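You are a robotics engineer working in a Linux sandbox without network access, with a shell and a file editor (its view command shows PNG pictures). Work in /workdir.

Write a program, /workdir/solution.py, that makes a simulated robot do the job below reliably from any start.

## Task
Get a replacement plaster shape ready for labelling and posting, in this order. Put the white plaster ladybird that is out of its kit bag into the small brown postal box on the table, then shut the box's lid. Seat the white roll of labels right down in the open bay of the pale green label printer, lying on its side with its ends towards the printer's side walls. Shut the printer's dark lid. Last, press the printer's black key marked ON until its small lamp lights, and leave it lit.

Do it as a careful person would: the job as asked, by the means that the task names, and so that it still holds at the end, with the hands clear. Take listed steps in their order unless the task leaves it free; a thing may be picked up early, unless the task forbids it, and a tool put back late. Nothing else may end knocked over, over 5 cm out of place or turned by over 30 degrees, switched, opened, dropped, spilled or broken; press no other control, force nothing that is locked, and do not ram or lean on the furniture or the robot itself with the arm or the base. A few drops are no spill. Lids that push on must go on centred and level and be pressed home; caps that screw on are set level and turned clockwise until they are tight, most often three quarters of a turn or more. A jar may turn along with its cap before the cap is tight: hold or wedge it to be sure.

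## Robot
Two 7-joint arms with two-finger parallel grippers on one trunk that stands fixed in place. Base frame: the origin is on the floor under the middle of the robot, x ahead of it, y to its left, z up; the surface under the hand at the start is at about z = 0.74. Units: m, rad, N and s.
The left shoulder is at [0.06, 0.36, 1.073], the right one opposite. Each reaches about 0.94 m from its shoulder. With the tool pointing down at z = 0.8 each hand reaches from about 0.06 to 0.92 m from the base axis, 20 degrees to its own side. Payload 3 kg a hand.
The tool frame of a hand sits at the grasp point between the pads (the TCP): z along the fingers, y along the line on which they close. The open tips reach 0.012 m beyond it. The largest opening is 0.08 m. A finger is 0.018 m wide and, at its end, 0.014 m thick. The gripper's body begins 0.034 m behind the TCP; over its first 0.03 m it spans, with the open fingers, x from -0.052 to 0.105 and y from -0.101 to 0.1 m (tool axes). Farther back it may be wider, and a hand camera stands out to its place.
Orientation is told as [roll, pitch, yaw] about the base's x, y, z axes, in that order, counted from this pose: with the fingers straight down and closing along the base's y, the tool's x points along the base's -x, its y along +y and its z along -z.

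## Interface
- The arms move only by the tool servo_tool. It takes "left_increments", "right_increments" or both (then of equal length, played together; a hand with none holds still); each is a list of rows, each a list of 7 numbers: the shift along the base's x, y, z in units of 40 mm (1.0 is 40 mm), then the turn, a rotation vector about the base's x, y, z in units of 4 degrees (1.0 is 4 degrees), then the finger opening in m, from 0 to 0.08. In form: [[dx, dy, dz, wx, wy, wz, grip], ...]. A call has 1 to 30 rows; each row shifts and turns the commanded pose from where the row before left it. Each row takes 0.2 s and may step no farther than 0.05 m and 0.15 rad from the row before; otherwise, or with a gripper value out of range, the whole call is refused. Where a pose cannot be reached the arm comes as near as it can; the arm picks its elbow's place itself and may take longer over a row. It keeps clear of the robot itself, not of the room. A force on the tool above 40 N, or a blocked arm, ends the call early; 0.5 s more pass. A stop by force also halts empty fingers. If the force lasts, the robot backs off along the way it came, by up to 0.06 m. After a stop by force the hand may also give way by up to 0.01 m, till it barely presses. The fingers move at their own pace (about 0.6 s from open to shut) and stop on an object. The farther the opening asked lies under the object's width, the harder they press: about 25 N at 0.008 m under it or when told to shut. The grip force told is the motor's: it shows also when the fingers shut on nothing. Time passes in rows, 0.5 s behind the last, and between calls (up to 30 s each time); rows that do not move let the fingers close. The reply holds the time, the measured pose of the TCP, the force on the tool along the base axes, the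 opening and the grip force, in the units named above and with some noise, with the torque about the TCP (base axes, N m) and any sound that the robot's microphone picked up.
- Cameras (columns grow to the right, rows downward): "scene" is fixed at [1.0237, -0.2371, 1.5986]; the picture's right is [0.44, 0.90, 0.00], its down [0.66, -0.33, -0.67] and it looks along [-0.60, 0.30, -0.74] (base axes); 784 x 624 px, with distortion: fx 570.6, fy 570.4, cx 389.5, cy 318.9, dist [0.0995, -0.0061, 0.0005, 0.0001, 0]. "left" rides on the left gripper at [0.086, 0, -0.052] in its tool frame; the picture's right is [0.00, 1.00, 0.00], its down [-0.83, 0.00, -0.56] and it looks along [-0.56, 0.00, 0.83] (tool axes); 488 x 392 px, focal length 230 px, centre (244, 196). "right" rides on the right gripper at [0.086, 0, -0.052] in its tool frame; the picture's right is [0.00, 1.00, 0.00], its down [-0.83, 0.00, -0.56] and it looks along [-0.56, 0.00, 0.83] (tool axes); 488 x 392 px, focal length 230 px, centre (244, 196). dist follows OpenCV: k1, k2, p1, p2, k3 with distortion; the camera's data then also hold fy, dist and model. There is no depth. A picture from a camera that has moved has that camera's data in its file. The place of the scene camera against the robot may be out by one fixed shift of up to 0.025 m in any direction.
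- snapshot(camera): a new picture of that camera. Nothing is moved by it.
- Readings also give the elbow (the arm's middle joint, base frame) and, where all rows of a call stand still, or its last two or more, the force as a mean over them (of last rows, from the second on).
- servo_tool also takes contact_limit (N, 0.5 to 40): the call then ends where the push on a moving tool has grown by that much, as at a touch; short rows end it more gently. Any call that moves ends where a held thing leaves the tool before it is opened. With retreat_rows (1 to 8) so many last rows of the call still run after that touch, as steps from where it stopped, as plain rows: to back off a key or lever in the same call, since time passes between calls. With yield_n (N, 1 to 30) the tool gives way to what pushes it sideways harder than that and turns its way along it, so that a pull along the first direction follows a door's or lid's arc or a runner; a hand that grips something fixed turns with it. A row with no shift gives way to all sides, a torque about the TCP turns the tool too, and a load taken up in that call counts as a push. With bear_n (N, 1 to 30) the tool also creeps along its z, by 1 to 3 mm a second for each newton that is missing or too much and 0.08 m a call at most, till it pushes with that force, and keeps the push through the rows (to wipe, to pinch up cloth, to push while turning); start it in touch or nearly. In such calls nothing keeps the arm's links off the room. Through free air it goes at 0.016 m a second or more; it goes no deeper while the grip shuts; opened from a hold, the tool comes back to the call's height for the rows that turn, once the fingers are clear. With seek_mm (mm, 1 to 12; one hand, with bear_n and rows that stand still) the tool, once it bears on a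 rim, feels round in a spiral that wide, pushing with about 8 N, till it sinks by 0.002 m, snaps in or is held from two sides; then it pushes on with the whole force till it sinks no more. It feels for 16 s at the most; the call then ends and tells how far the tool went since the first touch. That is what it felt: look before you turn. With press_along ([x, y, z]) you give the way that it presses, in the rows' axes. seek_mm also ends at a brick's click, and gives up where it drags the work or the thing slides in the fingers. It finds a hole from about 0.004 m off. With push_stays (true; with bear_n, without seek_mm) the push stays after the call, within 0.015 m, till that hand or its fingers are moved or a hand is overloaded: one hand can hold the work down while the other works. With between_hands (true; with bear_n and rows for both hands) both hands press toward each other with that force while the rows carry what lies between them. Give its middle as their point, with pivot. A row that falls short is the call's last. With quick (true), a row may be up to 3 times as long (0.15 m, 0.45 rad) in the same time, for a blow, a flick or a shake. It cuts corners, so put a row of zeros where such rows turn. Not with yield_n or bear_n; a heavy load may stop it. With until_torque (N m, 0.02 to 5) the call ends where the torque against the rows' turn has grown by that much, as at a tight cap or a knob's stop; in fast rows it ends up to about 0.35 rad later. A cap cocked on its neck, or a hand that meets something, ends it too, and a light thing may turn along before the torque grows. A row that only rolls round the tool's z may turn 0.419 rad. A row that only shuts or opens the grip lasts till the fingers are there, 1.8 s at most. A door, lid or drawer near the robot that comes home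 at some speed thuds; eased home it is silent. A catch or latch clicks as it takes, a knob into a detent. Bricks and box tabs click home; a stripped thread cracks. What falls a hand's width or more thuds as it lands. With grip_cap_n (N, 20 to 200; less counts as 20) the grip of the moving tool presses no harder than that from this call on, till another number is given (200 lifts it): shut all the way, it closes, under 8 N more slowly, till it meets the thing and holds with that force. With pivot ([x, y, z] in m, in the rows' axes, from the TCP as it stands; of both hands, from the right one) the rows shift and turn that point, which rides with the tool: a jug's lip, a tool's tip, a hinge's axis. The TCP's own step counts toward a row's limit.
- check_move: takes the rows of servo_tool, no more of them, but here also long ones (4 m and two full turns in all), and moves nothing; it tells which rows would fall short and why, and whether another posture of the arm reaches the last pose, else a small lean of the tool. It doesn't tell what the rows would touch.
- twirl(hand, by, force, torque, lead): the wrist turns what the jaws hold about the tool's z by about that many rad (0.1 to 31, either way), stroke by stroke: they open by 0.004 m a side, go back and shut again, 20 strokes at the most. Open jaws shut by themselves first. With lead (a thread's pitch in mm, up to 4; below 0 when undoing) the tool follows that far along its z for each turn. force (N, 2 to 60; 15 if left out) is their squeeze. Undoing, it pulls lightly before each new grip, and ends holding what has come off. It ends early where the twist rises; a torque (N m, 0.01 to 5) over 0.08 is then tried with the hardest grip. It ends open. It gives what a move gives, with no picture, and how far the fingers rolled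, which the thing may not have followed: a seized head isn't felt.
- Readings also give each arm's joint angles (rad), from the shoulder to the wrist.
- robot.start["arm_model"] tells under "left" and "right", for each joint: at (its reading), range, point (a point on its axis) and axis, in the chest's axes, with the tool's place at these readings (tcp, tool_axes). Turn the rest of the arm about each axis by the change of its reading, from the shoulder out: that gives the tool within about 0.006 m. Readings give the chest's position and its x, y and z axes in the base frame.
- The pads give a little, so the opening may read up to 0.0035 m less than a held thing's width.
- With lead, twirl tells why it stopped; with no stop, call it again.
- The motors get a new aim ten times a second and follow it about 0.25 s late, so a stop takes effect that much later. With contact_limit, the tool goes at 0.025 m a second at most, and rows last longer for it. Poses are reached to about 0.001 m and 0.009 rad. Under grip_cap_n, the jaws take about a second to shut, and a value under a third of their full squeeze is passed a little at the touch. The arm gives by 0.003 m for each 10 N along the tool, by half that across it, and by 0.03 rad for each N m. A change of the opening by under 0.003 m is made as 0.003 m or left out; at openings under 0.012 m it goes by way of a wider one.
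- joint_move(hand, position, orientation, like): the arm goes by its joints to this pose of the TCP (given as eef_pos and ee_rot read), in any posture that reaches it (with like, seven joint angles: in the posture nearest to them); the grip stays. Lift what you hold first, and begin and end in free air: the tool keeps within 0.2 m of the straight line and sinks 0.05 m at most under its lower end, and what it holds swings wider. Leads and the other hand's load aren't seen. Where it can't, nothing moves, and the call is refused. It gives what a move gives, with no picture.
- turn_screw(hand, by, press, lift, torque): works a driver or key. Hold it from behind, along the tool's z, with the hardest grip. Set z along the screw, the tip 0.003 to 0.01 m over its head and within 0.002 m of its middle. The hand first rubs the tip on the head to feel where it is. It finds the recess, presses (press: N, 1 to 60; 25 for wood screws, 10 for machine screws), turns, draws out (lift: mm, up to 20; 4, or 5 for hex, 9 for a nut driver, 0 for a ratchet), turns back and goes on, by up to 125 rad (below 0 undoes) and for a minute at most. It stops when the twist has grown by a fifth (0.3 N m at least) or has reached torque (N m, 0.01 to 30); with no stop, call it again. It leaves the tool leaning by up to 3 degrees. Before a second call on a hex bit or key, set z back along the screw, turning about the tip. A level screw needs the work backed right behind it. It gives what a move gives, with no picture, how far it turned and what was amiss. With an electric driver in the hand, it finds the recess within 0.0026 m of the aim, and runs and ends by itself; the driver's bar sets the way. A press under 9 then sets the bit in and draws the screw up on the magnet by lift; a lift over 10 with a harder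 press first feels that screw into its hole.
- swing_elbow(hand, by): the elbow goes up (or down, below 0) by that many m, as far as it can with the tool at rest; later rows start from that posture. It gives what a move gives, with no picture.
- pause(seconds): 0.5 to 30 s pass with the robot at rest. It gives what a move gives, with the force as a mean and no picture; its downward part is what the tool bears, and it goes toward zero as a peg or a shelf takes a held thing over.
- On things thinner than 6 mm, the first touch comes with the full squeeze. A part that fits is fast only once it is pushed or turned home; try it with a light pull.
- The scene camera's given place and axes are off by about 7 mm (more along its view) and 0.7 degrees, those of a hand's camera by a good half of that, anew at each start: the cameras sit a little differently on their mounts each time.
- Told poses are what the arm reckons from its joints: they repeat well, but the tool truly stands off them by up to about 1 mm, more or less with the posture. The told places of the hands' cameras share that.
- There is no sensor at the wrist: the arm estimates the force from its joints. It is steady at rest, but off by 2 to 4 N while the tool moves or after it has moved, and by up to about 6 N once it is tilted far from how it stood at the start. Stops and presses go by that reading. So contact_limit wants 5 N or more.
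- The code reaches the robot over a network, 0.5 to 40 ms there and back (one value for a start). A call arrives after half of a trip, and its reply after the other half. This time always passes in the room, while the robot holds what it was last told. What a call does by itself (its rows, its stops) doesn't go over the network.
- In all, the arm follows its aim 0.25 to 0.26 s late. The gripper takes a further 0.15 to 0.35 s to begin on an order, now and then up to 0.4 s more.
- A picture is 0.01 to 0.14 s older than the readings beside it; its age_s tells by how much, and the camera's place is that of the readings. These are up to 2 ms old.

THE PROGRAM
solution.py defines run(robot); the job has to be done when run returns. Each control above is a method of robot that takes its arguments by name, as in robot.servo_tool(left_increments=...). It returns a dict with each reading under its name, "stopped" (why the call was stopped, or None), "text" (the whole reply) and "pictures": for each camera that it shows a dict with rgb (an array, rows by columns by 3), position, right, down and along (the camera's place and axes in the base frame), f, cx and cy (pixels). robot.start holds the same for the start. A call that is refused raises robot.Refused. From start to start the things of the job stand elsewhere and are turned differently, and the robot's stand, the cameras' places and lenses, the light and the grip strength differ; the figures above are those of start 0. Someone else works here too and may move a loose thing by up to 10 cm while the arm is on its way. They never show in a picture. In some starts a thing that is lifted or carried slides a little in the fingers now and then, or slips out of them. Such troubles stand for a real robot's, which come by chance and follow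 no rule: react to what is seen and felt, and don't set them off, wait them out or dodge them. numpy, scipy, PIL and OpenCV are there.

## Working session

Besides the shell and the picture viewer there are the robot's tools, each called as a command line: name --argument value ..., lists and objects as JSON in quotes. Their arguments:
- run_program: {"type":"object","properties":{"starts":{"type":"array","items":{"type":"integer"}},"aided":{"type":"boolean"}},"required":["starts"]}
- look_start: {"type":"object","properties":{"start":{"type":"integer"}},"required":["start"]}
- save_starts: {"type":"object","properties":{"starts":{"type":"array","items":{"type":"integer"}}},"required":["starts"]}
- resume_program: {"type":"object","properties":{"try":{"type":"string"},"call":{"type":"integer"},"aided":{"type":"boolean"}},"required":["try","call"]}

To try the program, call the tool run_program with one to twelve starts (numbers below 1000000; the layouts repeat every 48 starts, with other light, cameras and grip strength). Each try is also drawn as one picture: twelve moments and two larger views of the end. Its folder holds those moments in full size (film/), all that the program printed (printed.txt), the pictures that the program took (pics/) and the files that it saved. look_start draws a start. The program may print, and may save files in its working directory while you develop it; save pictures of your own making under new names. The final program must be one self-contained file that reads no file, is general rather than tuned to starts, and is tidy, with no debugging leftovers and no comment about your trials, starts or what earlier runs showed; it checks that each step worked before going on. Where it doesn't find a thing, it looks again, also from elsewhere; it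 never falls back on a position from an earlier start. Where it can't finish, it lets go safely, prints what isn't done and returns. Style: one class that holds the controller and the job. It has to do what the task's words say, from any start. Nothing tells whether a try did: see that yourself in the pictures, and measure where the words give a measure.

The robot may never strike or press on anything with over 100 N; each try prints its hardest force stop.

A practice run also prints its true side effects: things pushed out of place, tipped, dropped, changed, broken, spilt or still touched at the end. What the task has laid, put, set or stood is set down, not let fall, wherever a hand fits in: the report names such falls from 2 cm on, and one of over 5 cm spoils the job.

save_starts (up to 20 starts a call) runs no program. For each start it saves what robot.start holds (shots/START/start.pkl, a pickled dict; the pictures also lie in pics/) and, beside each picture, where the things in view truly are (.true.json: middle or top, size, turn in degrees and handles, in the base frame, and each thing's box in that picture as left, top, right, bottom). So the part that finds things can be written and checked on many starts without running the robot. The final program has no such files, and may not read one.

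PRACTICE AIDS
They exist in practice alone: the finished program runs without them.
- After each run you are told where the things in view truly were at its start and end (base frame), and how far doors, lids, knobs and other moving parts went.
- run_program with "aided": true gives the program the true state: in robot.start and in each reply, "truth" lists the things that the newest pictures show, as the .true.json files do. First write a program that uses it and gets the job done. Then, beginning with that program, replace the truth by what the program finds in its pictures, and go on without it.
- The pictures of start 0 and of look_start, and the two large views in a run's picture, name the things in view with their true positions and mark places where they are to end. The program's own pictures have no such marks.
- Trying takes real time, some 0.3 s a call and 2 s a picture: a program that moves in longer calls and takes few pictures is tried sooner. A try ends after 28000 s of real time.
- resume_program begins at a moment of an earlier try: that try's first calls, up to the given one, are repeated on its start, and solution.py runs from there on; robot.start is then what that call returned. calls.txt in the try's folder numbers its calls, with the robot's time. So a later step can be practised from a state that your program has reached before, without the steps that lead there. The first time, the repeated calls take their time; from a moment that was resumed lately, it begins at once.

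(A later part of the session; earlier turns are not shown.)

```bash
cd /workdir; cat part_vis.py
```

```text
# ------------------------------------------------------------------- vision
# A set of edges has one row for each sample: its point, its direction, and +1 or -1
# if the picture is brighter or darker on its left (0 if either may be).
EDGE_CONTRAST = 0.022
CELL = 0.003
COLOUR_AXES = np.array([[1 / 3, 1 / 3, 1 / 3], [0.7, 0, -0.7], [-0.6, 1.2, -0.6]], np.float32)


def edges_along(corners, brighter=0, spacing=0.005, closed=False):
    corners = np.array([*corners, corners[0]] if closed else corners, float)
    lengths = np.r_[0, np.cumsum(np.linalg.norm(np.diff(corners, axis=0), axis=1))]
    count = max(2, round(lengths[-1] / spacing))
    marks = (np.arange(count) + 0.5) / count * lengths[-1]
    piece = np.searchsorted(lengths, marks) - 1
    way = unit(corners[piece + 1] - corners[piece])
    return np.c_[corners[piece] + way * (marks - lengths[piece])[:, None], way, np.full(count, brighter)]


def oblong(x0, x1, y0, y1, z, brighter=0, spacing=0.006, rounded=0.002):
    corners = np.array([[x0, y0, z], [x1, y0, z], [x1, y1, z], [x0, y1, z]], float)
    sides = [(a, b, rounded * unit(b - a)) for a, b in zip(corners, np.roll(corners, -1, 0))]
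    return np.vstack([edges_along([a + cut, b - cut], brighter, spacing) for a, b, cut in sides])


def circle(centre, radius, brighter, spacing=0.002):
    return edges_along(centre + rings([(radius, radius)], [0], 96), brighter, spacing, closed=True)


def level_grid(half_width, y0, y1, z):
    return np.array(list(itertools.product(np.linspace(-half_width, half_width, 5), np.linspace(y0, y1, 5), [z])))


def moved(edges, axes, origin):
    return np.c_[edges[:, :3] @ axes.T + origin, edges[:, 3:6] @ axes.T, edges[:, 6]]


def pad_edges():
    """The outline of the black pads of the open fingers, in the axes of the hand's camera."""
    lines = [[(PAD, 0.0415, 0.0083), (PAD, 0.047, 0.0083)], [(PAD, 0.0485, 0.007), (PAD, 0.0485, -0.005)],
             [(0.007, 0.048, -0.006), (-0.006, 0.048, -0.006)], [(-PAD, 0.0465, -0.006), (-PAD, 0.041, -0.006)],
             [(-PAD, 0.0398, -0.005), (-PAD, 0.0398, -0.001)]]
    right = np.vstack([edges_along(line, 1, 0.0007) for line in lines])
    edges = np.vstack([right, right * [1, -1, 1, 1, -1, 1, -1]])
    return moved(edges, CAMERA_AXES.T, -CAMERA_PLACE @ CAMERA_AXES)


PANEL = level_grid(0.016, -0.067, -0.039, RIM)
RIM_EDGES = {
    "box": oblong(-0.0785, 0.0785, -0.066, 0.066, 0.045),
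    "printer": np.vstack([circle(ON_KEY, KEY_RADIUS, -1), circle(GO_KEY, KEY_RADIUS, -1),
                          oblong(-0.044, 0.044, -0.033, 0.032, RIM, -1),
                          oblong(-0.0515, 0.0515, -0.0725, 0.0395, RIM, 0, 0.008, 0.005)]),
}
BODY_EDGES = {
    "box": np.vstack([RIM_EDGES["box"], oblong(-0.0795, 0.0795, -0.067, 0.067, 0.002, 0, 0.012)]),
    "printer": np.vstack([RIM_EDGES["printer"], edges_along(
        [(-0.021, -0.078, 0.022), (-0.021, -0.123, 0.022), (0.021, -0.123, 0.022), (0.021, -0.078, 0.022)], 0, 0.007)]),
}
LID_EDGES = {
    "box": edges_along([(-0.0795, -0.01, 0), (-0.0795, -0.136, 0), (0.0795, -0.136, 0), (0.0795, -0.01, 0)], 0, 0.008),
    "printer": edges_along([(-0.051, -0.005, 0.0025), (-0.051, -0.072, 0.0025), (0.051, -0.072, 0.0025),
                            (0.051, -0.005, 0.0025)], 0, 0.006),
}
# At first a thing is looked for by its outline in a level plane, in each turn in which that differs.
PLANES = {"box": 0.045, "printer": RIM, "roll": ROLL_RADIUS, "ladybird": 0.005}
TURNS = {"box": np.arange(0, 180, 5) * DEG, "printer": np.arange(0, 360, 6) * DEG,
         "roll": np.arange(0, 180, 10) * DEG, "ladybird": np.zeros(1)}
GUESSES = {"box": 4, "printer": 4, "roll": 16, "ladybird": 16}
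SEEN, SURE = 0.5, 0.75    # scores of a sighting
LIT = -0.15    # the least glow of the lit lamp
TILE = 0.12
TILES = list(itertools.product((0.39, 0.62, 0.85), (-0.46, -0.23, 0, 0.23, 0.46)))


def slopes(image):
    return [cv2.Sobel(image, -1, dx, 1 - dx, scale=1 / 8) for dx in (1, 0)]


def picture_of(rgb, lens, eye, axes, blockers=()):
    """A picture with its camera's data.  Its shades are the logarithms of brightness, redness and greenness."""
    shades = cv2.GaussianBlur(np.log(np.asarray(rgb, np.float32) + 12) @ COLOUR_AXES.T, (0, 0), 0.7)
    return SimpleNamespace(lens=lens, eye=eye, axes=axes, blockers=blockers, shades=shades, slopes=slopes(shades))


def project(picture, points):
    local = (points - picture.eye) @ picture.axes
    return local[..., :2] / np.maximum(local[..., 2:], 0.01) * picture.lens[0] + picture.lens[1:]


def pixels_per_metre(picture, edges):
    return picture.lens[0] / np.linalg.norm(edges[:, :3] - picture.eye, axis=1)


def shows(picture, points, solids=()):
    """Which points lie in the picture and are hidden neither by the hand nor by the solids."""
    pixels = project(picture, points)
    shown = ((pixels > 3) & (pixels < np.array(picture.shades.shape[1::-1]) - 4)).all(1)
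    for parts, margin in ((picture.blockers, 0.002), (solids, -0.0016)):
        shown[shown] = ~hidden(points[shown], picture.eye, parts, margin)
    return shown


def sample(image, pixels):
    grid = pixels.reshape(-1, pixels.shape[-2], 2).astype(np.float32)
    values = cv2.remap(image, grid, None, cv2.INTER_LINEAR, borderMode=cv2.BORDER_REPLICATE)
    return values.reshape(*pixels.shape[:-1], -1)


def shades_at(picture, points, solids=()):
    """The shades of those of the points that the picture shows."""
    return sample(picture.shades, project(picture, points))[shows(picture, points, solids)]


def trace(picture, edges):
    """The edges' pixels and the directions to their left."""
    pixels = project(picture, edges[:, :3])
    way = unit(project(picture, edges[:, :3] + 1e-4 * edges[:, 3:6]) - pixels)
    return pixels, way[:, ::-1] * [1, -1]


def contrast(picture, pixels, left, brighter):
    """How steeply the picture changes across the edges, at pixels of the shape (any, edges, 2)."""
    dx, dy = (sample(slope, pixels) for slope in picture.slopes)
    across, along = dx * left[:, :1] + dy * left[:, 1:], dx * left[:, 1:] - dy * left[:, :1]
    across[..., 0] *= np.where(across[..., 0] * brighter < 0, 0.25, 1)
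    return np.maximum(np.linalg.norm(across, axis=-1) - np.linalg.norm(along, axis=-1), 0)


def support(picture, edges, solids=()):
    """From 0 to 1, how clearly the picture shows the edges at just their places; those out of sight count a little."""
    count, edges = len(edges), edges[shows(picture, edges[:, :3], solids)]
    if not len(edges):
        return 0.0
    pixels, left = trace(picture, edges)
    steps = np.arange(-4, 5)[:, None] * np.maximum(0.0009 * pixels_per_metre(picture, edges), 1)
    steep = contrast(picture, pixels + steps[..., None] * left, left, edges[:, 6])
    peak = np.maximum(steep[3:6].max(0) - 0.5 * np.maximum(steep[0], steep[-1]), 0)
    return np.sum(peak ** 2 / (peak ** 2 + (EDGE_CONTRAST / 2) ** 2)) / (0.8 * len(edges) + 0.2 * count)


def fit(picture, model, values, spreads, ranges):
    """Adjust the values until the model's edges lie on the picture's, looking for these within each range in turn.

    model(values) picks the edges in view and returns the function that places them by the values.
    """
    values = start = np.array(values, float)
    for reach in ranges:
        place = model(values)
        edges = place(values)
        if len(edges) < 10:
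            break
        pixels, left = trace(picture, edges)
        scale = np.maximum(reach * pixels_per_metre(picture, edges), 2)
        steps = np.linspace(-1, 1, 33)[:, None]
        steep = contrast(picture, pixels + (steps * scale)[..., None] * left, left, edges[:, 6])
        best = steps[np.argmax(np.sqrt(steep) * (1 - 0.5 * steps ** 2), 0), 0]
        weights = steep ** 4 * (np.abs(steps - best) * scale < 1.2) + 1e-30
        offsets = (weights * steps).sum(0) / weights.sum(0) * scale
        clear = steep.max(0) ** 2 / (steep.max(0) ** 2 + EDGE_CONTRAST ** 2)
        rates = np.stack([((project(picture, place(values + nudge)[:, :3]) - pixels) * left).sum(1) * 1000
                          for nudge in np.diag(spreads) / 1000], 1)
        change = np.zeros(len(values))
        for _ in range(4):
            weighted = rates.T * clear / (1 + ((offsets - rates @ change) / (0.35 * scale)) ** 2)
            change = np.linalg.solve(weighted @ rates + np.eye(len(values)),
                                     weighted @ offsets + (start - values) / spreads)
        values = values + change * spreads
    return values


def mount_of(rgb, lens):
    """How a hand's camera really sits, from where it shows the pads: shift and turn in its own axes."""
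    picture, pads = picture_of(rgb, lens, np.zeros(3), np.eye(3)), pad_edges()
    line = np.arange(-0.011, 0.0111, 0.001)
    shifts = np.stack(np.meshgrid(line, line, np.arange(-0.016, 0.0161, 0.002)), -1).reshape(-1, 1, 3)
    steep = contrast(picture, project(picture, pads[:, :3] + shifts), trace(picture, pads)[1], pads[:, 6])
    shift = shifts[np.argmax(np.sqrt(steep).sum(1)), 0]
    return fit(picture, lambda _: lambda v: moved(pads, rotation(v[3:]), v[:3]), [*shift, 0, 0, 0],
               [0.004, 0.004, 0.006, 0.002, 0.002, 0.004], (0.0015, 0.001, 0.001))


def from_above(picture, centre, size, height, solids=()):
    """The picture laid onto a level square: its points, their shades and which of them it shows."""
    line = np.arange(-round(size / CELL), round(size / CELL) + 1) * CELL
    points = np.stack(np.meshgrid(centre[0] + line, centre[1] + line, [TABLE + height]), -1)[:, :, 0]
    shown = shows(picture, points.reshape(-1, 3), solids).reshape(points.shape[:2])
    blur = 0.35 * CELL * picture.lens[0] / (picture.eye[2] - TABLE - height)
    return points, sample(cv2.GaussianBlur(picture.shades, (0, 0), blur), project(picture, points)), shown


def silhouette(picture, kind, place, floor=0.0):
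    """The outline that the roll or the ladybird has for this camera, in the thing's own frame."""
    hull = HULLS[kind] + floor * UP
    pixels = project(picture, on_table(place, hull)).astype(np.float32)
    return edges_along(hull[cv2.convexHull(pixels, clockwise=True, returnPoints=False)[:, 0]], 1, 0.0025, closed=True)


def outline_in_plane(picture, kind, place):
    """A thing's outline as the camera sees it against its plane: places about its middle, directions, signs."""
    edges = RIM_EDGES[kind] if kind in RIM_EDGES else silhouette(picture, kind, place)
    rays = [on_table(place, edges[:, :3] + step * edges[:, 3:6]) - picture.eye for step in (0, 1e-4)]
    a, b = (ray[:, :2] * (TABLE + PLANES[kind] - picture.eye[2]) / ray[:, 2:] for ray in rays)
    return np.c_[a + picture.eye[:2] - place[:2], unit(b - a), edges[:, 6]]


def likely_places(picture, kind, centre, solids):
    """The places on a tile of the table at which the picture matches the thing's outline: rows of match, x, y, yaw."""
    outlines = [outline_in_plane(picture, kind, [*centre, yaw]) for yaw in TURNS[kind]]
    rim = int(min(max(np.abs(outline[:, :2]).max() for outline in outlines), 0.12) / CELL) + 1
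    points, shades, shown = from_above(picture, centre, TILE + rim * CELL, PLANES[kind], solids)
    if shown[rim:-rim, rim:-rim].mean() < 0.05:
        return np.zeros((0, 4))
    dx, dy = slopes(shades)
    gain = shown / ((dx ** 2 + dy ** 2).sum(-1) + EDGE_CONTRAST ** 2)
    layers = np.dstack([(dx ** 2 - dy ** 2).sum(-1) * gain, 2 * (dx * dy).sum(-1) * gain,
                        dx[..., 0] * np.sqrt(gain), dy[..., 0] * np.sqrt(gain)]).astype(np.float32)
    matches = []
    for x, y, u, v, brighter in (outline.T for outline in outlines):
        template = np.zeros((2 * rim + 1, 2 * rim + 1, 4), np.float32)
        cells = tuple(np.rint(np.array([y, x]) / CELL).clip(-rim, rim).astype(int) + rim)
        np.add.at(template, cells, np.c_[v * v - u * u, -2 * u * v, -0.6 * v * brighter, 0.6 * u * brighter] / len(x))
        matches.append(cv2.matchTemplate(layers, template, cv2.TM_CCORR))
    best, turns = np.max(matches, 0), TURNS[kind][np.argmax(matches, 0)]
    peaks = (best == cv2.dilate(best, np.ones((7, 7)))) & (best > 0.1)
    return np.dstack([best, points[rim:-rim, rim:-rim, :2], turns])[peaks]


def lid_edges(kind, angle):
    return moved(LID_EDGES[kind], lid_axes(angle), LIDS[kind].hinge)


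def own_edges(picture, kind, place, lid, floor):
    """The thing's edges that it does not itself hide from the camera, in its own frame."""
    if kind in HULLS:
        return silhouette(picture, kind, place, floor)
    edges = np.vstack([BODY_EDGES[kind], lid_edges(kind, lid)])
    return edges[~hidden(on_table(place, edges[:, :3]), picture.eye, solids_of(kind, place, lid), -0.0016)]


def ramp(value, bad, good):
    return np.clip(np.nan_to_num((value - bad) / (good - bad)), 0, 1)


def looks(picture, points, solids):
    """The middle shades at the points in view, and the share of them that lie on sharp edges."""
    pixels = project(picture, points[shows(picture, points, solids)])
    if len(pixels) < 5:
        return np.full(4, np.nan)
    steep = np.sqrt(sum((sample(slope, pixels) ** 2).sum(-1) for slope in picture.slopes))
    return np.r_[np.median(sample(picture.shades, pixels), 0), np.mean(steep > 2.5 * EDGE_CONTRAST)]


def likeness(picture, kind, place, edges, solids):
    """From 0 to 1, how well the colours at a place suit the thing."""
    if kind == "box":
        _, red, _, _ = looks(picture, on_table(place, level_grid(0.065, -0.055, 0.055, 0.045)), solids)
        return ramp(red, 0.12, 0.25)
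    if kind == "printer":
        _, red, green, _ = looks(picture, on_table(place, PANEL), solids)
        return ramp(red, 0.35, 0.2) * ramp(green, -0.02, 0.03)
    outline = edges[:, :3]
    middle = outline.mean(0)
    light, red, green, busy = looks(picture, np.vstack([middle + (outline - middle) * k for k in (0.25, 0.5, 0.75)]),
                                    solids)
    outward = unit((outline - middle) * [1, 1, 0])
    around = looks(picture, np.vstack([outline + outward * k for k in (0.008, 0.014, 0.02)]), solids)
    white = ramp(abs(red - 0.04), 0.32, 0.16) * ramp(abs(green - 0.025), 0.1, 0.04)
    if kind == "roll":
        return white * ramp(busy, 0.6, 0.28) * ramp(light - around[0], -0.9, 0.05)
    return white * ramp(around[3], 0.4, 0.08) * ramp(light - around[0], -0.3, 0.05)


def sighting_of(picture, kind, place, lid, floor, solids):
    """Fit a thing to the picture from a guess at its place, and judge the fit from 0 to 1."""
    def model(guess):
        edges = own_edges(picture, kind, guess, lid, floor)
        edges = edges[shows(picture, on_table(guess, edges[:, :3]), solids)]
        return lambda values: moved(edges, turn(values[2]), origin_of(values))

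    place = fit(picture, model, place, [0.01, 0.01, 1e-3 if kind == "ladybird" else 0.15], (0.007, 0.004, 0.002, 0.002))
    edges = moved(own_edges(picture, kind, place, lid, floor), turn(place[2]), origin_of(place))
    score = support(picture, edges, solids) * likeness(picture, kind, place, edges, solids)
    return SimpleNamespace(place=place, score=score)


def lid_support(picture, kind, place, angle, solids):
    """From 0 to 1, how clearly the picture shows the lid standing open at this angle."""
    lid, solids = LIDS[kind], solids + solids_of(kind, place)
    edges, shut = (moved(lid_edges(kind, a), turn(place[2]), origin_of(place)) for a in (angle, 0))
    pixels, left = trace(picture, edges)
    hinge, hinge_left = trace(picture, moved(np.array([[*lid.hinge, 1, 0, 0, 0]]), turn(place[2]), origin_of(place)))
    apart = ((np.abs(((pixels - project(picture, shut[:, :3])) * left).sum(1)) > 4)
             & (np.abs((pixels - hinge) @ hinge_left[0]) > 5))
    edges = edges[apart & shows(picture, edges[:, :3], solids)]
    face = level_grid(LID_EDGES[kind][:, 0].max() - 0.005, 0.008 - lid.length, -0.015, lid.face)
    light, red, _ = shades_at(picture, on_table(place, face @ lid_axes(angle).T + lid.hinge), solids).T
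    if kind == "box":
        suits = ramp(red, 0.12, 0.25)
    else:
        suits = ramp(looks(picture, on_table(place, PANEL), ())[0] - light, 0.1, 0.35)
    return support(picture, edges) * len(edges) / (len(edges) + 4) * ramp(suits.sum() / max(len(suits), 1), 0.3, 0.8)


def lamp_glow(picture, place):
    """How much brighter than the panel the printer's lamp is; not a number if it is out of sight."""
    spot = on_table(place, LAMP + rings([(0.0004, 0.0004), (0.0012, 0.0012)], [0, 0], 6))
    around = on_table(place, LAMP + rings([(0.008, 0.008)], [0]))
    return looks(picture, spot, ())[0] - looks(picture, around, ())[0]


def bare_spots(pictures, marks, solids):
    """Places with bare table all round them.  The table is the plain stretch that lies about the marks."""
    bare = False
    for picture in pictures:
        points, shades, shown = from_above(picture, np.mean(TILES, 0), 0.45, 0.0, solids)
        steep = np.sqrt(sum((slope ** 2).sum(-1) for slope in slopes(cv2.medianBlur(shades, 3))))
        plain = cv2.erode((shown & (steep < 1.5 * EDGE_CONTRAST)).astype(np.uint8), np.ones((3, 3)))
        count, stretches = cv2.connectedComponents(plain, connectivity=4)
        distance = np.min([np.linalg.norm(points[..., :2] - mark, axis=-1) for mark in marks], 0)
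        votes = np.bincount(stretches[(distance < 0.08) & (plain > 0)], minlength=count)
        bare = bare | (distance < 0.045) | (stretches == np.argmax(votes)) & (votes.max() > 200)
    bare = cv2.morphologyEx(bare.astype(np.uint8), cv2.MORPH_CLOSE, np.ones((3, 3)))
    room = cv2.distanceTransform(np.pad(bare, 1), cv2.DIST_L2, 5)[1:-1, 1:-1] * CELL
    return points[::8, ::8, :2][room[::8, ::8] > 0.05]
```

```bash
cd /workdir; sed -n 1,400p part_job.py
```

```text
class Job:
    """Controls the two arms and does the job."""

    def __init__(self, robot):
        self.robot = robot
        self.reading = robot.start
        self.grip = {hand: float(np.clip(robot.start[hand + "_width"], 0, OPEN)) for hand in HANDS}
        self.active = "left"
        self.places = {}
        self.lids = {kind: lid.open for kind, lid in LIDS.items()}
        self.heard = ""
        self.overview = []
        self.free_spots = []
        self.held = None
        self.pad_views = {hand: [] for hand in HANDS}
        self.mounts = {hand: np.zeros(6) for hand in HANDS}

    # ------------------------------------------------------------- moving
    def pose(self, hand):
        position = np.array(self.reading[hand + "_eef_pos"])
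        axes = Rotation.from_euler("xyz", self.reading[hand + "_ee_rot"]).as_matrix() @ FINGERS_DOWN
        bearing = position - SHOULDER[hand]
        last_joint = self.reading[hand + "_joint angles"][6] * (1 if hand == "left" else -1)
        return tool_pose(position, axes, np.arctan2(bearing[1], bearing[0]) + last_joint)

    def width(self, hand):
        return self.reading[hand + "_width"]

    def rows(self, hand, poses):
        rows = []
        for a, b in zip(poses, poses[1:]):
            swing = Rotation.from_matrix(tool_axes(b) @ tool_axes(a).T).as_rotvec()
            rows.append([*((b[:3] - a[:3]) / 0.04).tolist(), *(swing / DEG / 4).tolist(), self.grip[hand]])
        return rows

    def play(self, hand, rows, **options):
        """Play the rows; returns why they were stopped, or None."""
        for first in range(0, len(rows), 30):
            self.reading = self.robot.servo_tool(**{hand + "_increments": rows[first:first + 30]}, **options)
            self.heard += str(self.reading.get("heard", ""))
            if self.reading["stopped"]:
                return self.reading["stopped"]
        return None

    def move(self, hand, poses, step=FREE, **options):
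        """Move along straight lines through the poses; returns why the move was stopped, or None."""
        start = self.pose(hand)
        path = between([start, *poses], step, 0.13 if step >= FREE else 0.09)
        return self.play(hand, self.rows(hand, [start, *path]), **options)

    def arrived(self, hand, pose, tolerance=0.004):
        error = self.pose(hand) - pose
        return np.linalg.norm(error[:3]) < tolerance and np.linalg.norm([wrap(error[3]), *error[4:]]) < 0.05

    def set_grip(self, hand, opening):
        self.grip[hand] = opening
        self.play(hand, [[0, 0, 0, 0, 0, 0, opening]])

    def touch(self, hand, pose, beyond, force):
        """Creep down through the pose until something is met; returns the tool's height above the pose."""
        if not self.move(hand, [raised(pose, 0.005)], NEAR, contact_limit=force):
            self.move(hand, [raised(pose, -beyond)], CREEP, contact_limit=force)
        return self.pose(hand)[2] - pose[2]

    def park(self, hand):
        if not self.arrived(hand, REST[hand], 0.02):
            self.travel(hand, REST[hand])

    def use(self, hand, opening):
        """Get the other arm out of this one's way, and set the opening that the fingers take as they move."""
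        self.park(HANDS[1 - HANDS.index(hand)])
        self.active, self.grip[hand] = hand, opening

    def travel(self, hand, goal):
        """Go up, across above everything and down to the goal; says whether the tool got there."""
        start = self.pose(hand)
        load = self.held if self.held and self.held.hand == hand else None
        points = self.obstacles(without=load and load.kind)
        solids = PALM + fingers(OPEN if load else self.grip[hand]) + ([load.solid] if load else [])
        hang = load.hang if load else TIP
        for height in TABLE + hang + np.arange(0.05, 0.27, 0.015):
            up, over = (raised(pose, max(0, height - pose[2])) for pose in (start, goal))
            if all(clearance(hand, pose, solids, points) > 0.018 for pose in between([up, over], 0.015, 0.15)[:-1]):
                break
        path = [pose for pose, last in zip((up, over, goal), (start, up, over)) if np.abs(pose - last).max() > 1e-3]
        stopped = self.move(hand, path or [goal], LOADED if load else FREE)
        if not stopped and not self.arrived(hand, goal):
            self.move(hand, [goal], LOADED)
        return not stopped and self.arrived(hand, goal, 0.01)

    # ----------------------------------------------------------- planning
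    def solids(self, kind, with_lid=True):
        """Where the parts of the box or the printer are."""
        return solids_of(kind, self.places[kind], self.lids[kind] if with_lid else None)

    def obstacles(self, without=None):
        """Points on the things that are known to stand on the table."""
        points = [np.zeros((0, 3))]
        for kind, place in self.places.items():
            if kind != without:
                points.append(surface(self.solids(kind), 0.009) if kind in BODIES else on_table(place, HULLS[kind]))
        return np.vstack(points)

    def options(self, hands, position, axes, cost, **more):
        """An option for each way in which one of the hands can take a pose."""
        out = []
        for hand in hands:
            if np.linalg.norm(position - 0.207 * axes[:, 2] - SHOULDER[hand]) > WRIST_REACH + 0.088:
                continue
            for pose in with_turns(hand, position, axes):
                _, _, reach, twist = arm_shape(hand, pose)
                if reach < WRIST_REACH:
                    effort = np.linalg.norm(pose[4:]) / (10 * DEG) + 0.25 * abs(twist) + 0.6 * (hand != self.active)
                    out.append(SimpleNamespace(hand=hand, pose=pose, cost=cost + effort, **more))
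        return out

    @staticmethod
    def strain(hand, poses, solids, points, wanted=0.02):
        """The cost of stretching the arm and of passing near things in these poses; inf if it cannot be done."""
        shapes = [arm_shape(hand, pose) for pose in poses]
        reach = max(shape[2] for shape in shapes)
        low, high = WRIST_TURN[hand]
        if reach > WRIST_REACH or not all(low - 0.1 < shape[3] < high + 0.1 for shape in shapes):
            return np.inf
        gap = wanted
        for pose in poses:
            lowest = pose[2] + (PALM_CORNERS @ tool_axes(pose)[2]).min()
            gap = min(gap, lowest - TABLE, clearance(hand, pose, solids, points))
            if gap < 0.003:
                return np.inf
        return 40 * max(0, reach - 0.675) + 8 * (1 - gap / wanted) ** 2

    @staticmethod
    def way_in(pose, back):
        """The poses passed on the way down to a pose, the last stretch along the fingers."""
        hover = backed(pose, back)
        return [pose, backed(pose, back / 2), hover] + [raised(hover, h) for h in (0.03, 0.06, 0.09)]

    def plan_view(self, point, height, hands=HANDS, twists=(0, -0.6, 0.6, -1.2, 1.2, -1.8, 1.8)):
        """A pose from which a hand's camera has the point in clear view."""
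        points = self.obstacles()
        walls = [part for kind in BODIES if kind in self.places for part in self.solids(kind)]
        marks = point + rings([(0.012, 0.012)], [0.003], 6)
        options = []
        for hand, twist, pull in itertools.product(hands, twists, (0, 0.04, 0.08, 0.12, 0.16, 0.2)):
            outward = unit((point - SHOULDER[hand]) * [1, 1, 0])
            position = (point - pull * outward) * [1, 1, 0] + (TABLE + height) * UP
            axes = nodded(np.arctan2(outward[1], outward[0]) + twist, 0)
            options += self.options([hand], position, axes, 15 * pull)

        def extra_cost(option):
            axes = tool_axes(option.pose)
            eye = option.pose[:3] + axes @ CAMERA_PLACE
            x, y, z = (point - eye) @ axes @ CAMERA_AXES
            if abs(x) > 0.7 * z or not -0.6 * z < y < 0.25 * z:
                return np.inf
            cover = hidden(marks, eye, walls, 0.0).mean()
            return 6 * cover + self.strain(option.hand, [option.pose], PALM + fingers(OPEN), points)

        return cheapest(options, extra_cost)

    def ladybird_grasps(self):
        place = self.places["ladybird"]
        pad = surface([cuboid(-PAD, PAD, 0, 0, -0.006, TIP)], 0.001)
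        options = []
        for yaw, nod in itertools.product(np.arange(0, 360, 10) * DEG, [*degrees(0, 7, 14, 20), *DEG * np.r_[27, 34, 40, 45]]):
            axes = nodded(yaw, nod)
            spread = pad @ axes.T
            lowest = spread[:, 2].min()
            middle = spread[spread[:, 2] < lowest + 0.007].mean(0)
            position = origin_of(place) - [middle[0], middle[1], lowest - 0.0015]
            options += self.options(HANDS, position, axes, 0, opening=0.056, size=(0.030, 0.039))
        return options

    def roll_end_grasps(self, hands=HANDS):
        """Grasps by the upper edge of the two ends, so that the roll hangs far below the fingertips."""
        place = self.places["roll"]
        options = []
        for side, nod in itertools.product(degrees(90), degrees(0, 8, 16, 24, 32, 40)):
            axes = nodded(place[2] + side, nod)
            position = origin_of(place) + ROLL_RADIUS * UP - ROLL_DEPTH * axes[:, 2]
            options += self.options(hands, position, axes, 0, opening=OPEN, size=(0.059, 0.067))
        return options

    def roll_moving_grasps(self):
        """Any grasp across the roll or by its ends that is good enough for moving it on the table."""
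        place = self.places["roll"]
        tips = surface(fingers(0.072), 1.0)
        nods = [*degrees(0, 12, 22, 30), *DEG * np.r_[37, 43, 49]]
        slides = (0, 0.011, 0.017, 0.023, 0.028)
        across = itertools.product((0, np.pi), degrees(0, 10, 19, 28), nods, degrees(0, 7, 13, 19), slides)
        by_ends = itertools.product(degrees(90), degrees(0, 8), nods, degrees(0, 8), [None])
        options = []
        for side, skew, nod, cant, slide in itertools.chain(across, by_ends):
            axes = nodded(place[2] + side + skew, nod, cant)
            cost = (abs(skew) + abs(cant) / 2) / (10 * DEG)
            middle = origin_of(place) + ROLL_RADIUS * UP
            if slide is None:
                options += self.options(HANDS, middle - 0.025 * axes[:, 2], axes, 2 * cost, opening=OPEN,
                                        size=(0.059, 0.072))
            elif (offset := slide + 0.028 * abs(skew)) < 0.029:
                along = turn(place[2])[:, 0]
                position = middle - 0.007 * axes[:, 2] - slide * np.sign(along @ axes[:, 2]) * along
                if position[2] + (tips @ axes[2]).min() > TABLE + 0.002:
                    options += self.options(HANDS, position, axes, cost + 80 * slide + 700 * max(0, offset - 0.021),
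                                            opening=0.068 + 0.024 * abs(skew), size=(0.042, 0.07))
        return options

    def plan_grasp(self, kind, options):
        points = self.obstacles(without=kind)
        own = on_table(self.places[kind], HULLS[kind])

        def extra_cost(option):
            if clearance(option.hand, option.pose, PALM, own) < 0.002:
                return np.inf
            return self.strain(option.hand, self.way_in(option.pose, HOVER), PALM + fingers(option.opening), points)

        return cheapest(options, extra_cost)

    def plan_into_box(self):
        """Where the fingers let the ladybird go, just above the floor."""
        place, hand, nod = self.places["box"], self.held.hand, np.arcsin(tool_axes(self.held.pose)[2, 0])
        points = self.obstacles(without="ladybird")
        points = points[points[:, 2] > TABLE + BOX_FLOOR + 0.002]
        options = []
        for yaw, tilt, y in itertools.product(np.arange(0, 360, 15) * DEG, np.array([0, 6, -6, 11, -11]) * DEG,
                                              (-0.008, -0.022, 0.006)):
            axes = nodded(place[2] + yaw, tilt)
            position = on_table(place, [0, y, BOX_FLOOR + 0.003]) - TIP * axes[:, 2]
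            options += self.options([hand], position, axes, 20 * abs(y + 0.008) + abs(tilt - nod) / (8 * DEG))
        return cheapest(options, lambda o: self.strain(
            hand, [raised(o.pose, h) for h in np.arange(0, 0.16, 0.02)], PALM + fingers(0.052), points, 0.012))

    def plan_into_bay(self, hand):
        """Where the fingertips rest on the side walls with the roll hanging in the bay."""
        place = self.places["printer"]
        points = self.obstacles(without="roll")
        options = []
        for side, tilt, cant in itertools.product((90, -90), np.array([4, 8, 12, 16, 20, 25, 30, 35]) * DEG,
                                                  degrees(0, 3, 6, 9, 12, 15)):
            axes = nodded(place[2] + side * DEG, -np.sign(side) * tilt, cant)
            lowest = (surface(fingers(ROLL_LENGTH), 1.0) @ axes[2]).min()
            position = on_table(place, [0, -0.003, 0]) - ROLL_DEPTH * axes[:, 2]
            position[2] = TABLE + RIM - lowest
            options += self.options([hand], position, axes, abs(cant) / (2 * DEG))
        return cheapest(options, lambda o: self.strain(
            o.hand, [raised(o.pose, h) for h in np.arange(0, 0.13, 0.015)], PALM, points, 0.012))

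    def lid_sweep(self, kind, axes, side):
        """Tool positions that push the lid shut from behind with closed fingers, or None if the hand is in the way."""
        lid, place = LIDS[kind], self.places[kind]
        own = turn(place[2]).T @ axes
        tips = surface(fingers(0), 0.002) @ own.T
        positions = []
        for angle in np.linspace(self.lids[kind] + 0.011 / lid.push_radius, 0, 20):
            frame = lid_axes(angle)
            local, pointing = tips @ frame, frame.T @ own[:, 2]
            position = np.array([side, -lid.push_radius, 0]) - TIP * pointing
            if pointing[2] > 0:
                overlap = (lid.length - lid.push_radius) * unit(pointing[1:])[0]
                position[1] = overlap - lid.length - local[:, 1].max()
            position[2] = lid.face - local[local[:, 1] + position[1] > -lid.length - 0.001, 2].min()
            position = frame @ position + lid.hinge
            if gap_to((surface(lid_solids(kind, angle), 0.008) - position) @ own, PALM).min() < 0.006:
                return None
            positions.append(on_table(place, position))
        return positions

    def plan_lid(self, kind):
        lid, place = LIDS[kind], self.places[kind]
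        points = np.vstack([self.obstacles(without=kind), surface(self.solids(kind, with_lid=False), 0.009)])
        everything = self.obstacles()
        edge = on_table(place, lid_axes(self.lids[kind]) @ [0, -lid.push_radius, 0] + lid.hinge)
        outer = turn(place[2]) @ lid_axes(self.lids[kind])[:, 2]
        leans = [np.zeros(3)] + [size * DEG * turn(way * DEG)[:, 0] for size in (10, 20, 28, 35, 42, 48)
                                 for way in range(0, 360, 30)]
        options = []
        for yaw, lean, side in itertools.product(np.arange(0, 360, 30) * DEG, leans, lid.push_sides):
            axes = rotation(lean) @ nodded(place[2] + yaw, 0)
            if axes[:, 2] @ outer < np.sin(68 * DEG):
                cost = abs(np.sin(2 * yaw)) + 0.3 * abs(np.cos(yaw)) + 30 * abs(side)
                options.append(SimpleNamespace(axes=axes, side=side, extra=cost,
                                               cost=cost + np.linalg.norm(lean) / (10 * DEG)))

        def extra_cost(option):
            if not self.options(HANDS, edge + turn(place[2])[:, 0] * option.side, option.axes, 0):
                return np.inf
            positions = self.lid_sweep(kind, option.axes, option.side)
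            if positions is None:
                return np.inf

            def path_cost(way):
                way.poses = [np.array([*position, *way.pose[3:]]) for position in positions]
                way_in = self.way_in(way.pose, 0.04)
                return (self.strain(way.hand, way.poses + [raised(way.poses[-1], 0.06)], PALM, points)
                        + self.strain(way.hand, way_in, PALM + fingers(0), everything, 0.006)
                        + self.strain(way.hand, way.poses[:-3], fingers(0), points, 0.006))

            option.way = cheapest(self.options(HANDS, positions[0], option.axes, option.extra), path_cost)
            return np.inf if option.way is None else option.way.total - option.cost

        best = cheapest(options, extra_cost)
        return best and best.way

    def plan_key(self):
        """A pose in which one corner of the closed fingertips rests on the ON key."""
        place = self.places["printer"]
        points = self.obstacles()
        corners = surface(fingers(0)[:2], 1.0)
        options = []
        for yaw, nod, cant in itertools.product(np.arange(0, 360, 15) * DEG, degrees(9, 18, 27, 36), degrees(7)):
            axes = nodded(place[2] + yaw, nod, cant)
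            corner = corners[np.argmin(corners @ axes[2])]
            position = on_table(place, ON_KEY) - axes @ (corner * [0.8, 0.85, 1])
            if gap_to((on_table(place, [GO_KEY]) - position) @ axes, fingers(0))[0] > 0.025:
                options += self.options(HANDS, position, axes, 0.5 * abs(wrap(yaw - 90 * DEG)))
        return cheapest(options, lambda o: self.strain(
            o.hand, [raised(o.pose, h) for h in np.arange(0, 0.1, 0.02)], PALM, points))

    def plan_roll_stand(self, grasp, next_grasp):
        """Where on the bare table to lay the roll so that next_grasp() finds an easy one."""
        old, printer = self.places["roll"], self.places["printer"]
        points = self.obstacles(without="roll")
        axes, offset = tool_axes(grasp.pose), grasp.pose[:3] - origin_of(old)
        options = []
        for spot in self.free_spots:
            if np.linalg.norm(points[:, :2] - spot, axis=1).min() < 0.07:
                continue
            for swing in np.arange(-180, 180, 20) * DEG:
                cost = 4 * np.linalg.norm(spot - old[:2]) + 4 * np.linalg.norm(spot - printer[:2]) + 0.2 * abs(swing)
                options += self.options([grasp.hand], origin_of(spot) + turn(swing) @ offset, turn(swing) @ axes,
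                                        cost, place=np.array([*spot, old[2] + swing]))

        def extra_cost(option):
            cost = self.strain(grasp.hand, self.way_in(option.pose, HOVER), PALM + fingers(grasp.opening), points)
            return cost if cost == np.inf else cost + max(0, self.cost_at("roll", option.place, next_grasp) - 1.5)

        return cheapest(options, extra_cost)

    def cost_at(self, kind, place, plan):
        """What plan() would cost if a thing lay at another place."""
        old, self.places[kind] = self.places[kind], place
        option = plan()
        self.places[kind] = old
        return np.inf if option is None else option.total

    def presses_on(self, kind):
        """Poses with an edge of the closed fingertips on the middle of the thing's top; on the roll it lies across."""
        place, corners = self.places[kind], surface(fingers(0)[:2], 1.0)
        top = origin_of(place) + HULLS[kind][:, 2].max() * UP
        if kind == "roll":
            yaws, cants = np.r_[-60:61:6, 120:241:6] * DEG, [0]
        else:
            yaws, cants = np.arange(0, 360, 12) * DEG, degrees(0, 8, 18, 28)
        options = []
        for yaw, nod, cant in itertools.product(yaws, degrees(6, 14, 21, 27, 33, 39, 45, 50), cants):
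            axes = nodded(place[2] + yaw, nod, cant)
            spread = corners @ axes.T
            lowest = spread[spread[:, 2] < spread[:, 2].min() + 1e-4].mean(0)
            options += self.options(HANDS, top - lowest, axes, 3 * abs(cant) + (kind == "roll") * abs(np.sin(yaw)))
        return options

    def plan_drag(self, kind, next_grasp):
        """A stroke that slides a thing over bare table to where next_grasp() finds one; the roll goes endwise."""
        old, points, tool = self.places[kind], self.obstacles(without=kind), PALM + fingers(0)
        hull, low = on_table(old, HULLS[kind]), points[points[:, 2] < TABLE + 0.05]
        presses = list(itertools.islice(
            (press for press in sorted(self.presses_on(kind), key=lambda press: press.cost)
             if self.strain(press.hand, self.way_in(press.pose, HOVER), tool, points) < np.inf), 25))
        slides = []
        for way, length in itertools.product(range(0, 360, 180 if kind == "roll" else 24), (0.02, 0.04, 0.07)):
            shift = length * turn(old[2] + way * DEG)[:, 0]
            place = old + [*shift[:2], 0]
            if (np.linalg.norm(self.free_spots - place[:2], axis=1) < 0.035).any() and all(
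                    gap_to_line(low, point + 0.2 * shift, point + shift).min() > 0.008 for point in hull[::3]):
                slides.append(SimpleNamespace(shift=shift, place=place, cost=30 * length))

        def extra_cost(slide):
            def stroke_cost(press):
                poses = [shifted(press.pose, share * slide.shift) for share in (0.25, 0.5, 0.75, 1)]
                return self.strain(press.hand, poses + self.way_in(poses[-1], HOVER) + [press.pose], tool, points)

            slide.press = cheapest(presses, stroke_cost)
            return np.inf if slide.press is None else slide.press.total + self.cost_at(kind, slide.place, next_grasp)

        return cheapest(slides, extra_cost)

    # ------------------------------------------------------------- seeing
    def look(self, hand):
        """A new picture from a hand's camera, with the camera's place corrected by where it shows the pads."""
        return self.develop(hand, self.robot.snapshot(camera=hand)["pictures"][hand])

    def develop(self, hand, shot):
        lens = np.array([shot["f"], shot["cx"] - 0.5, shot["cy"] - 0.5])
        if self.width(hand) > OPEN - 0.001 and len(self.pad_views[hand]) < 5:
            self.pad_views[hand].append(shot["rgb"])
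            self.mounts[hand] = mount_of(np.mean(self.pad_views[hand], 0), lens)
        shift, swing = self.mounts[hand].reshape(2, 3)
        axes = np.column_stack([shot["right"], shot["down"], shot["along"]]) @ rotation(-swing)
```

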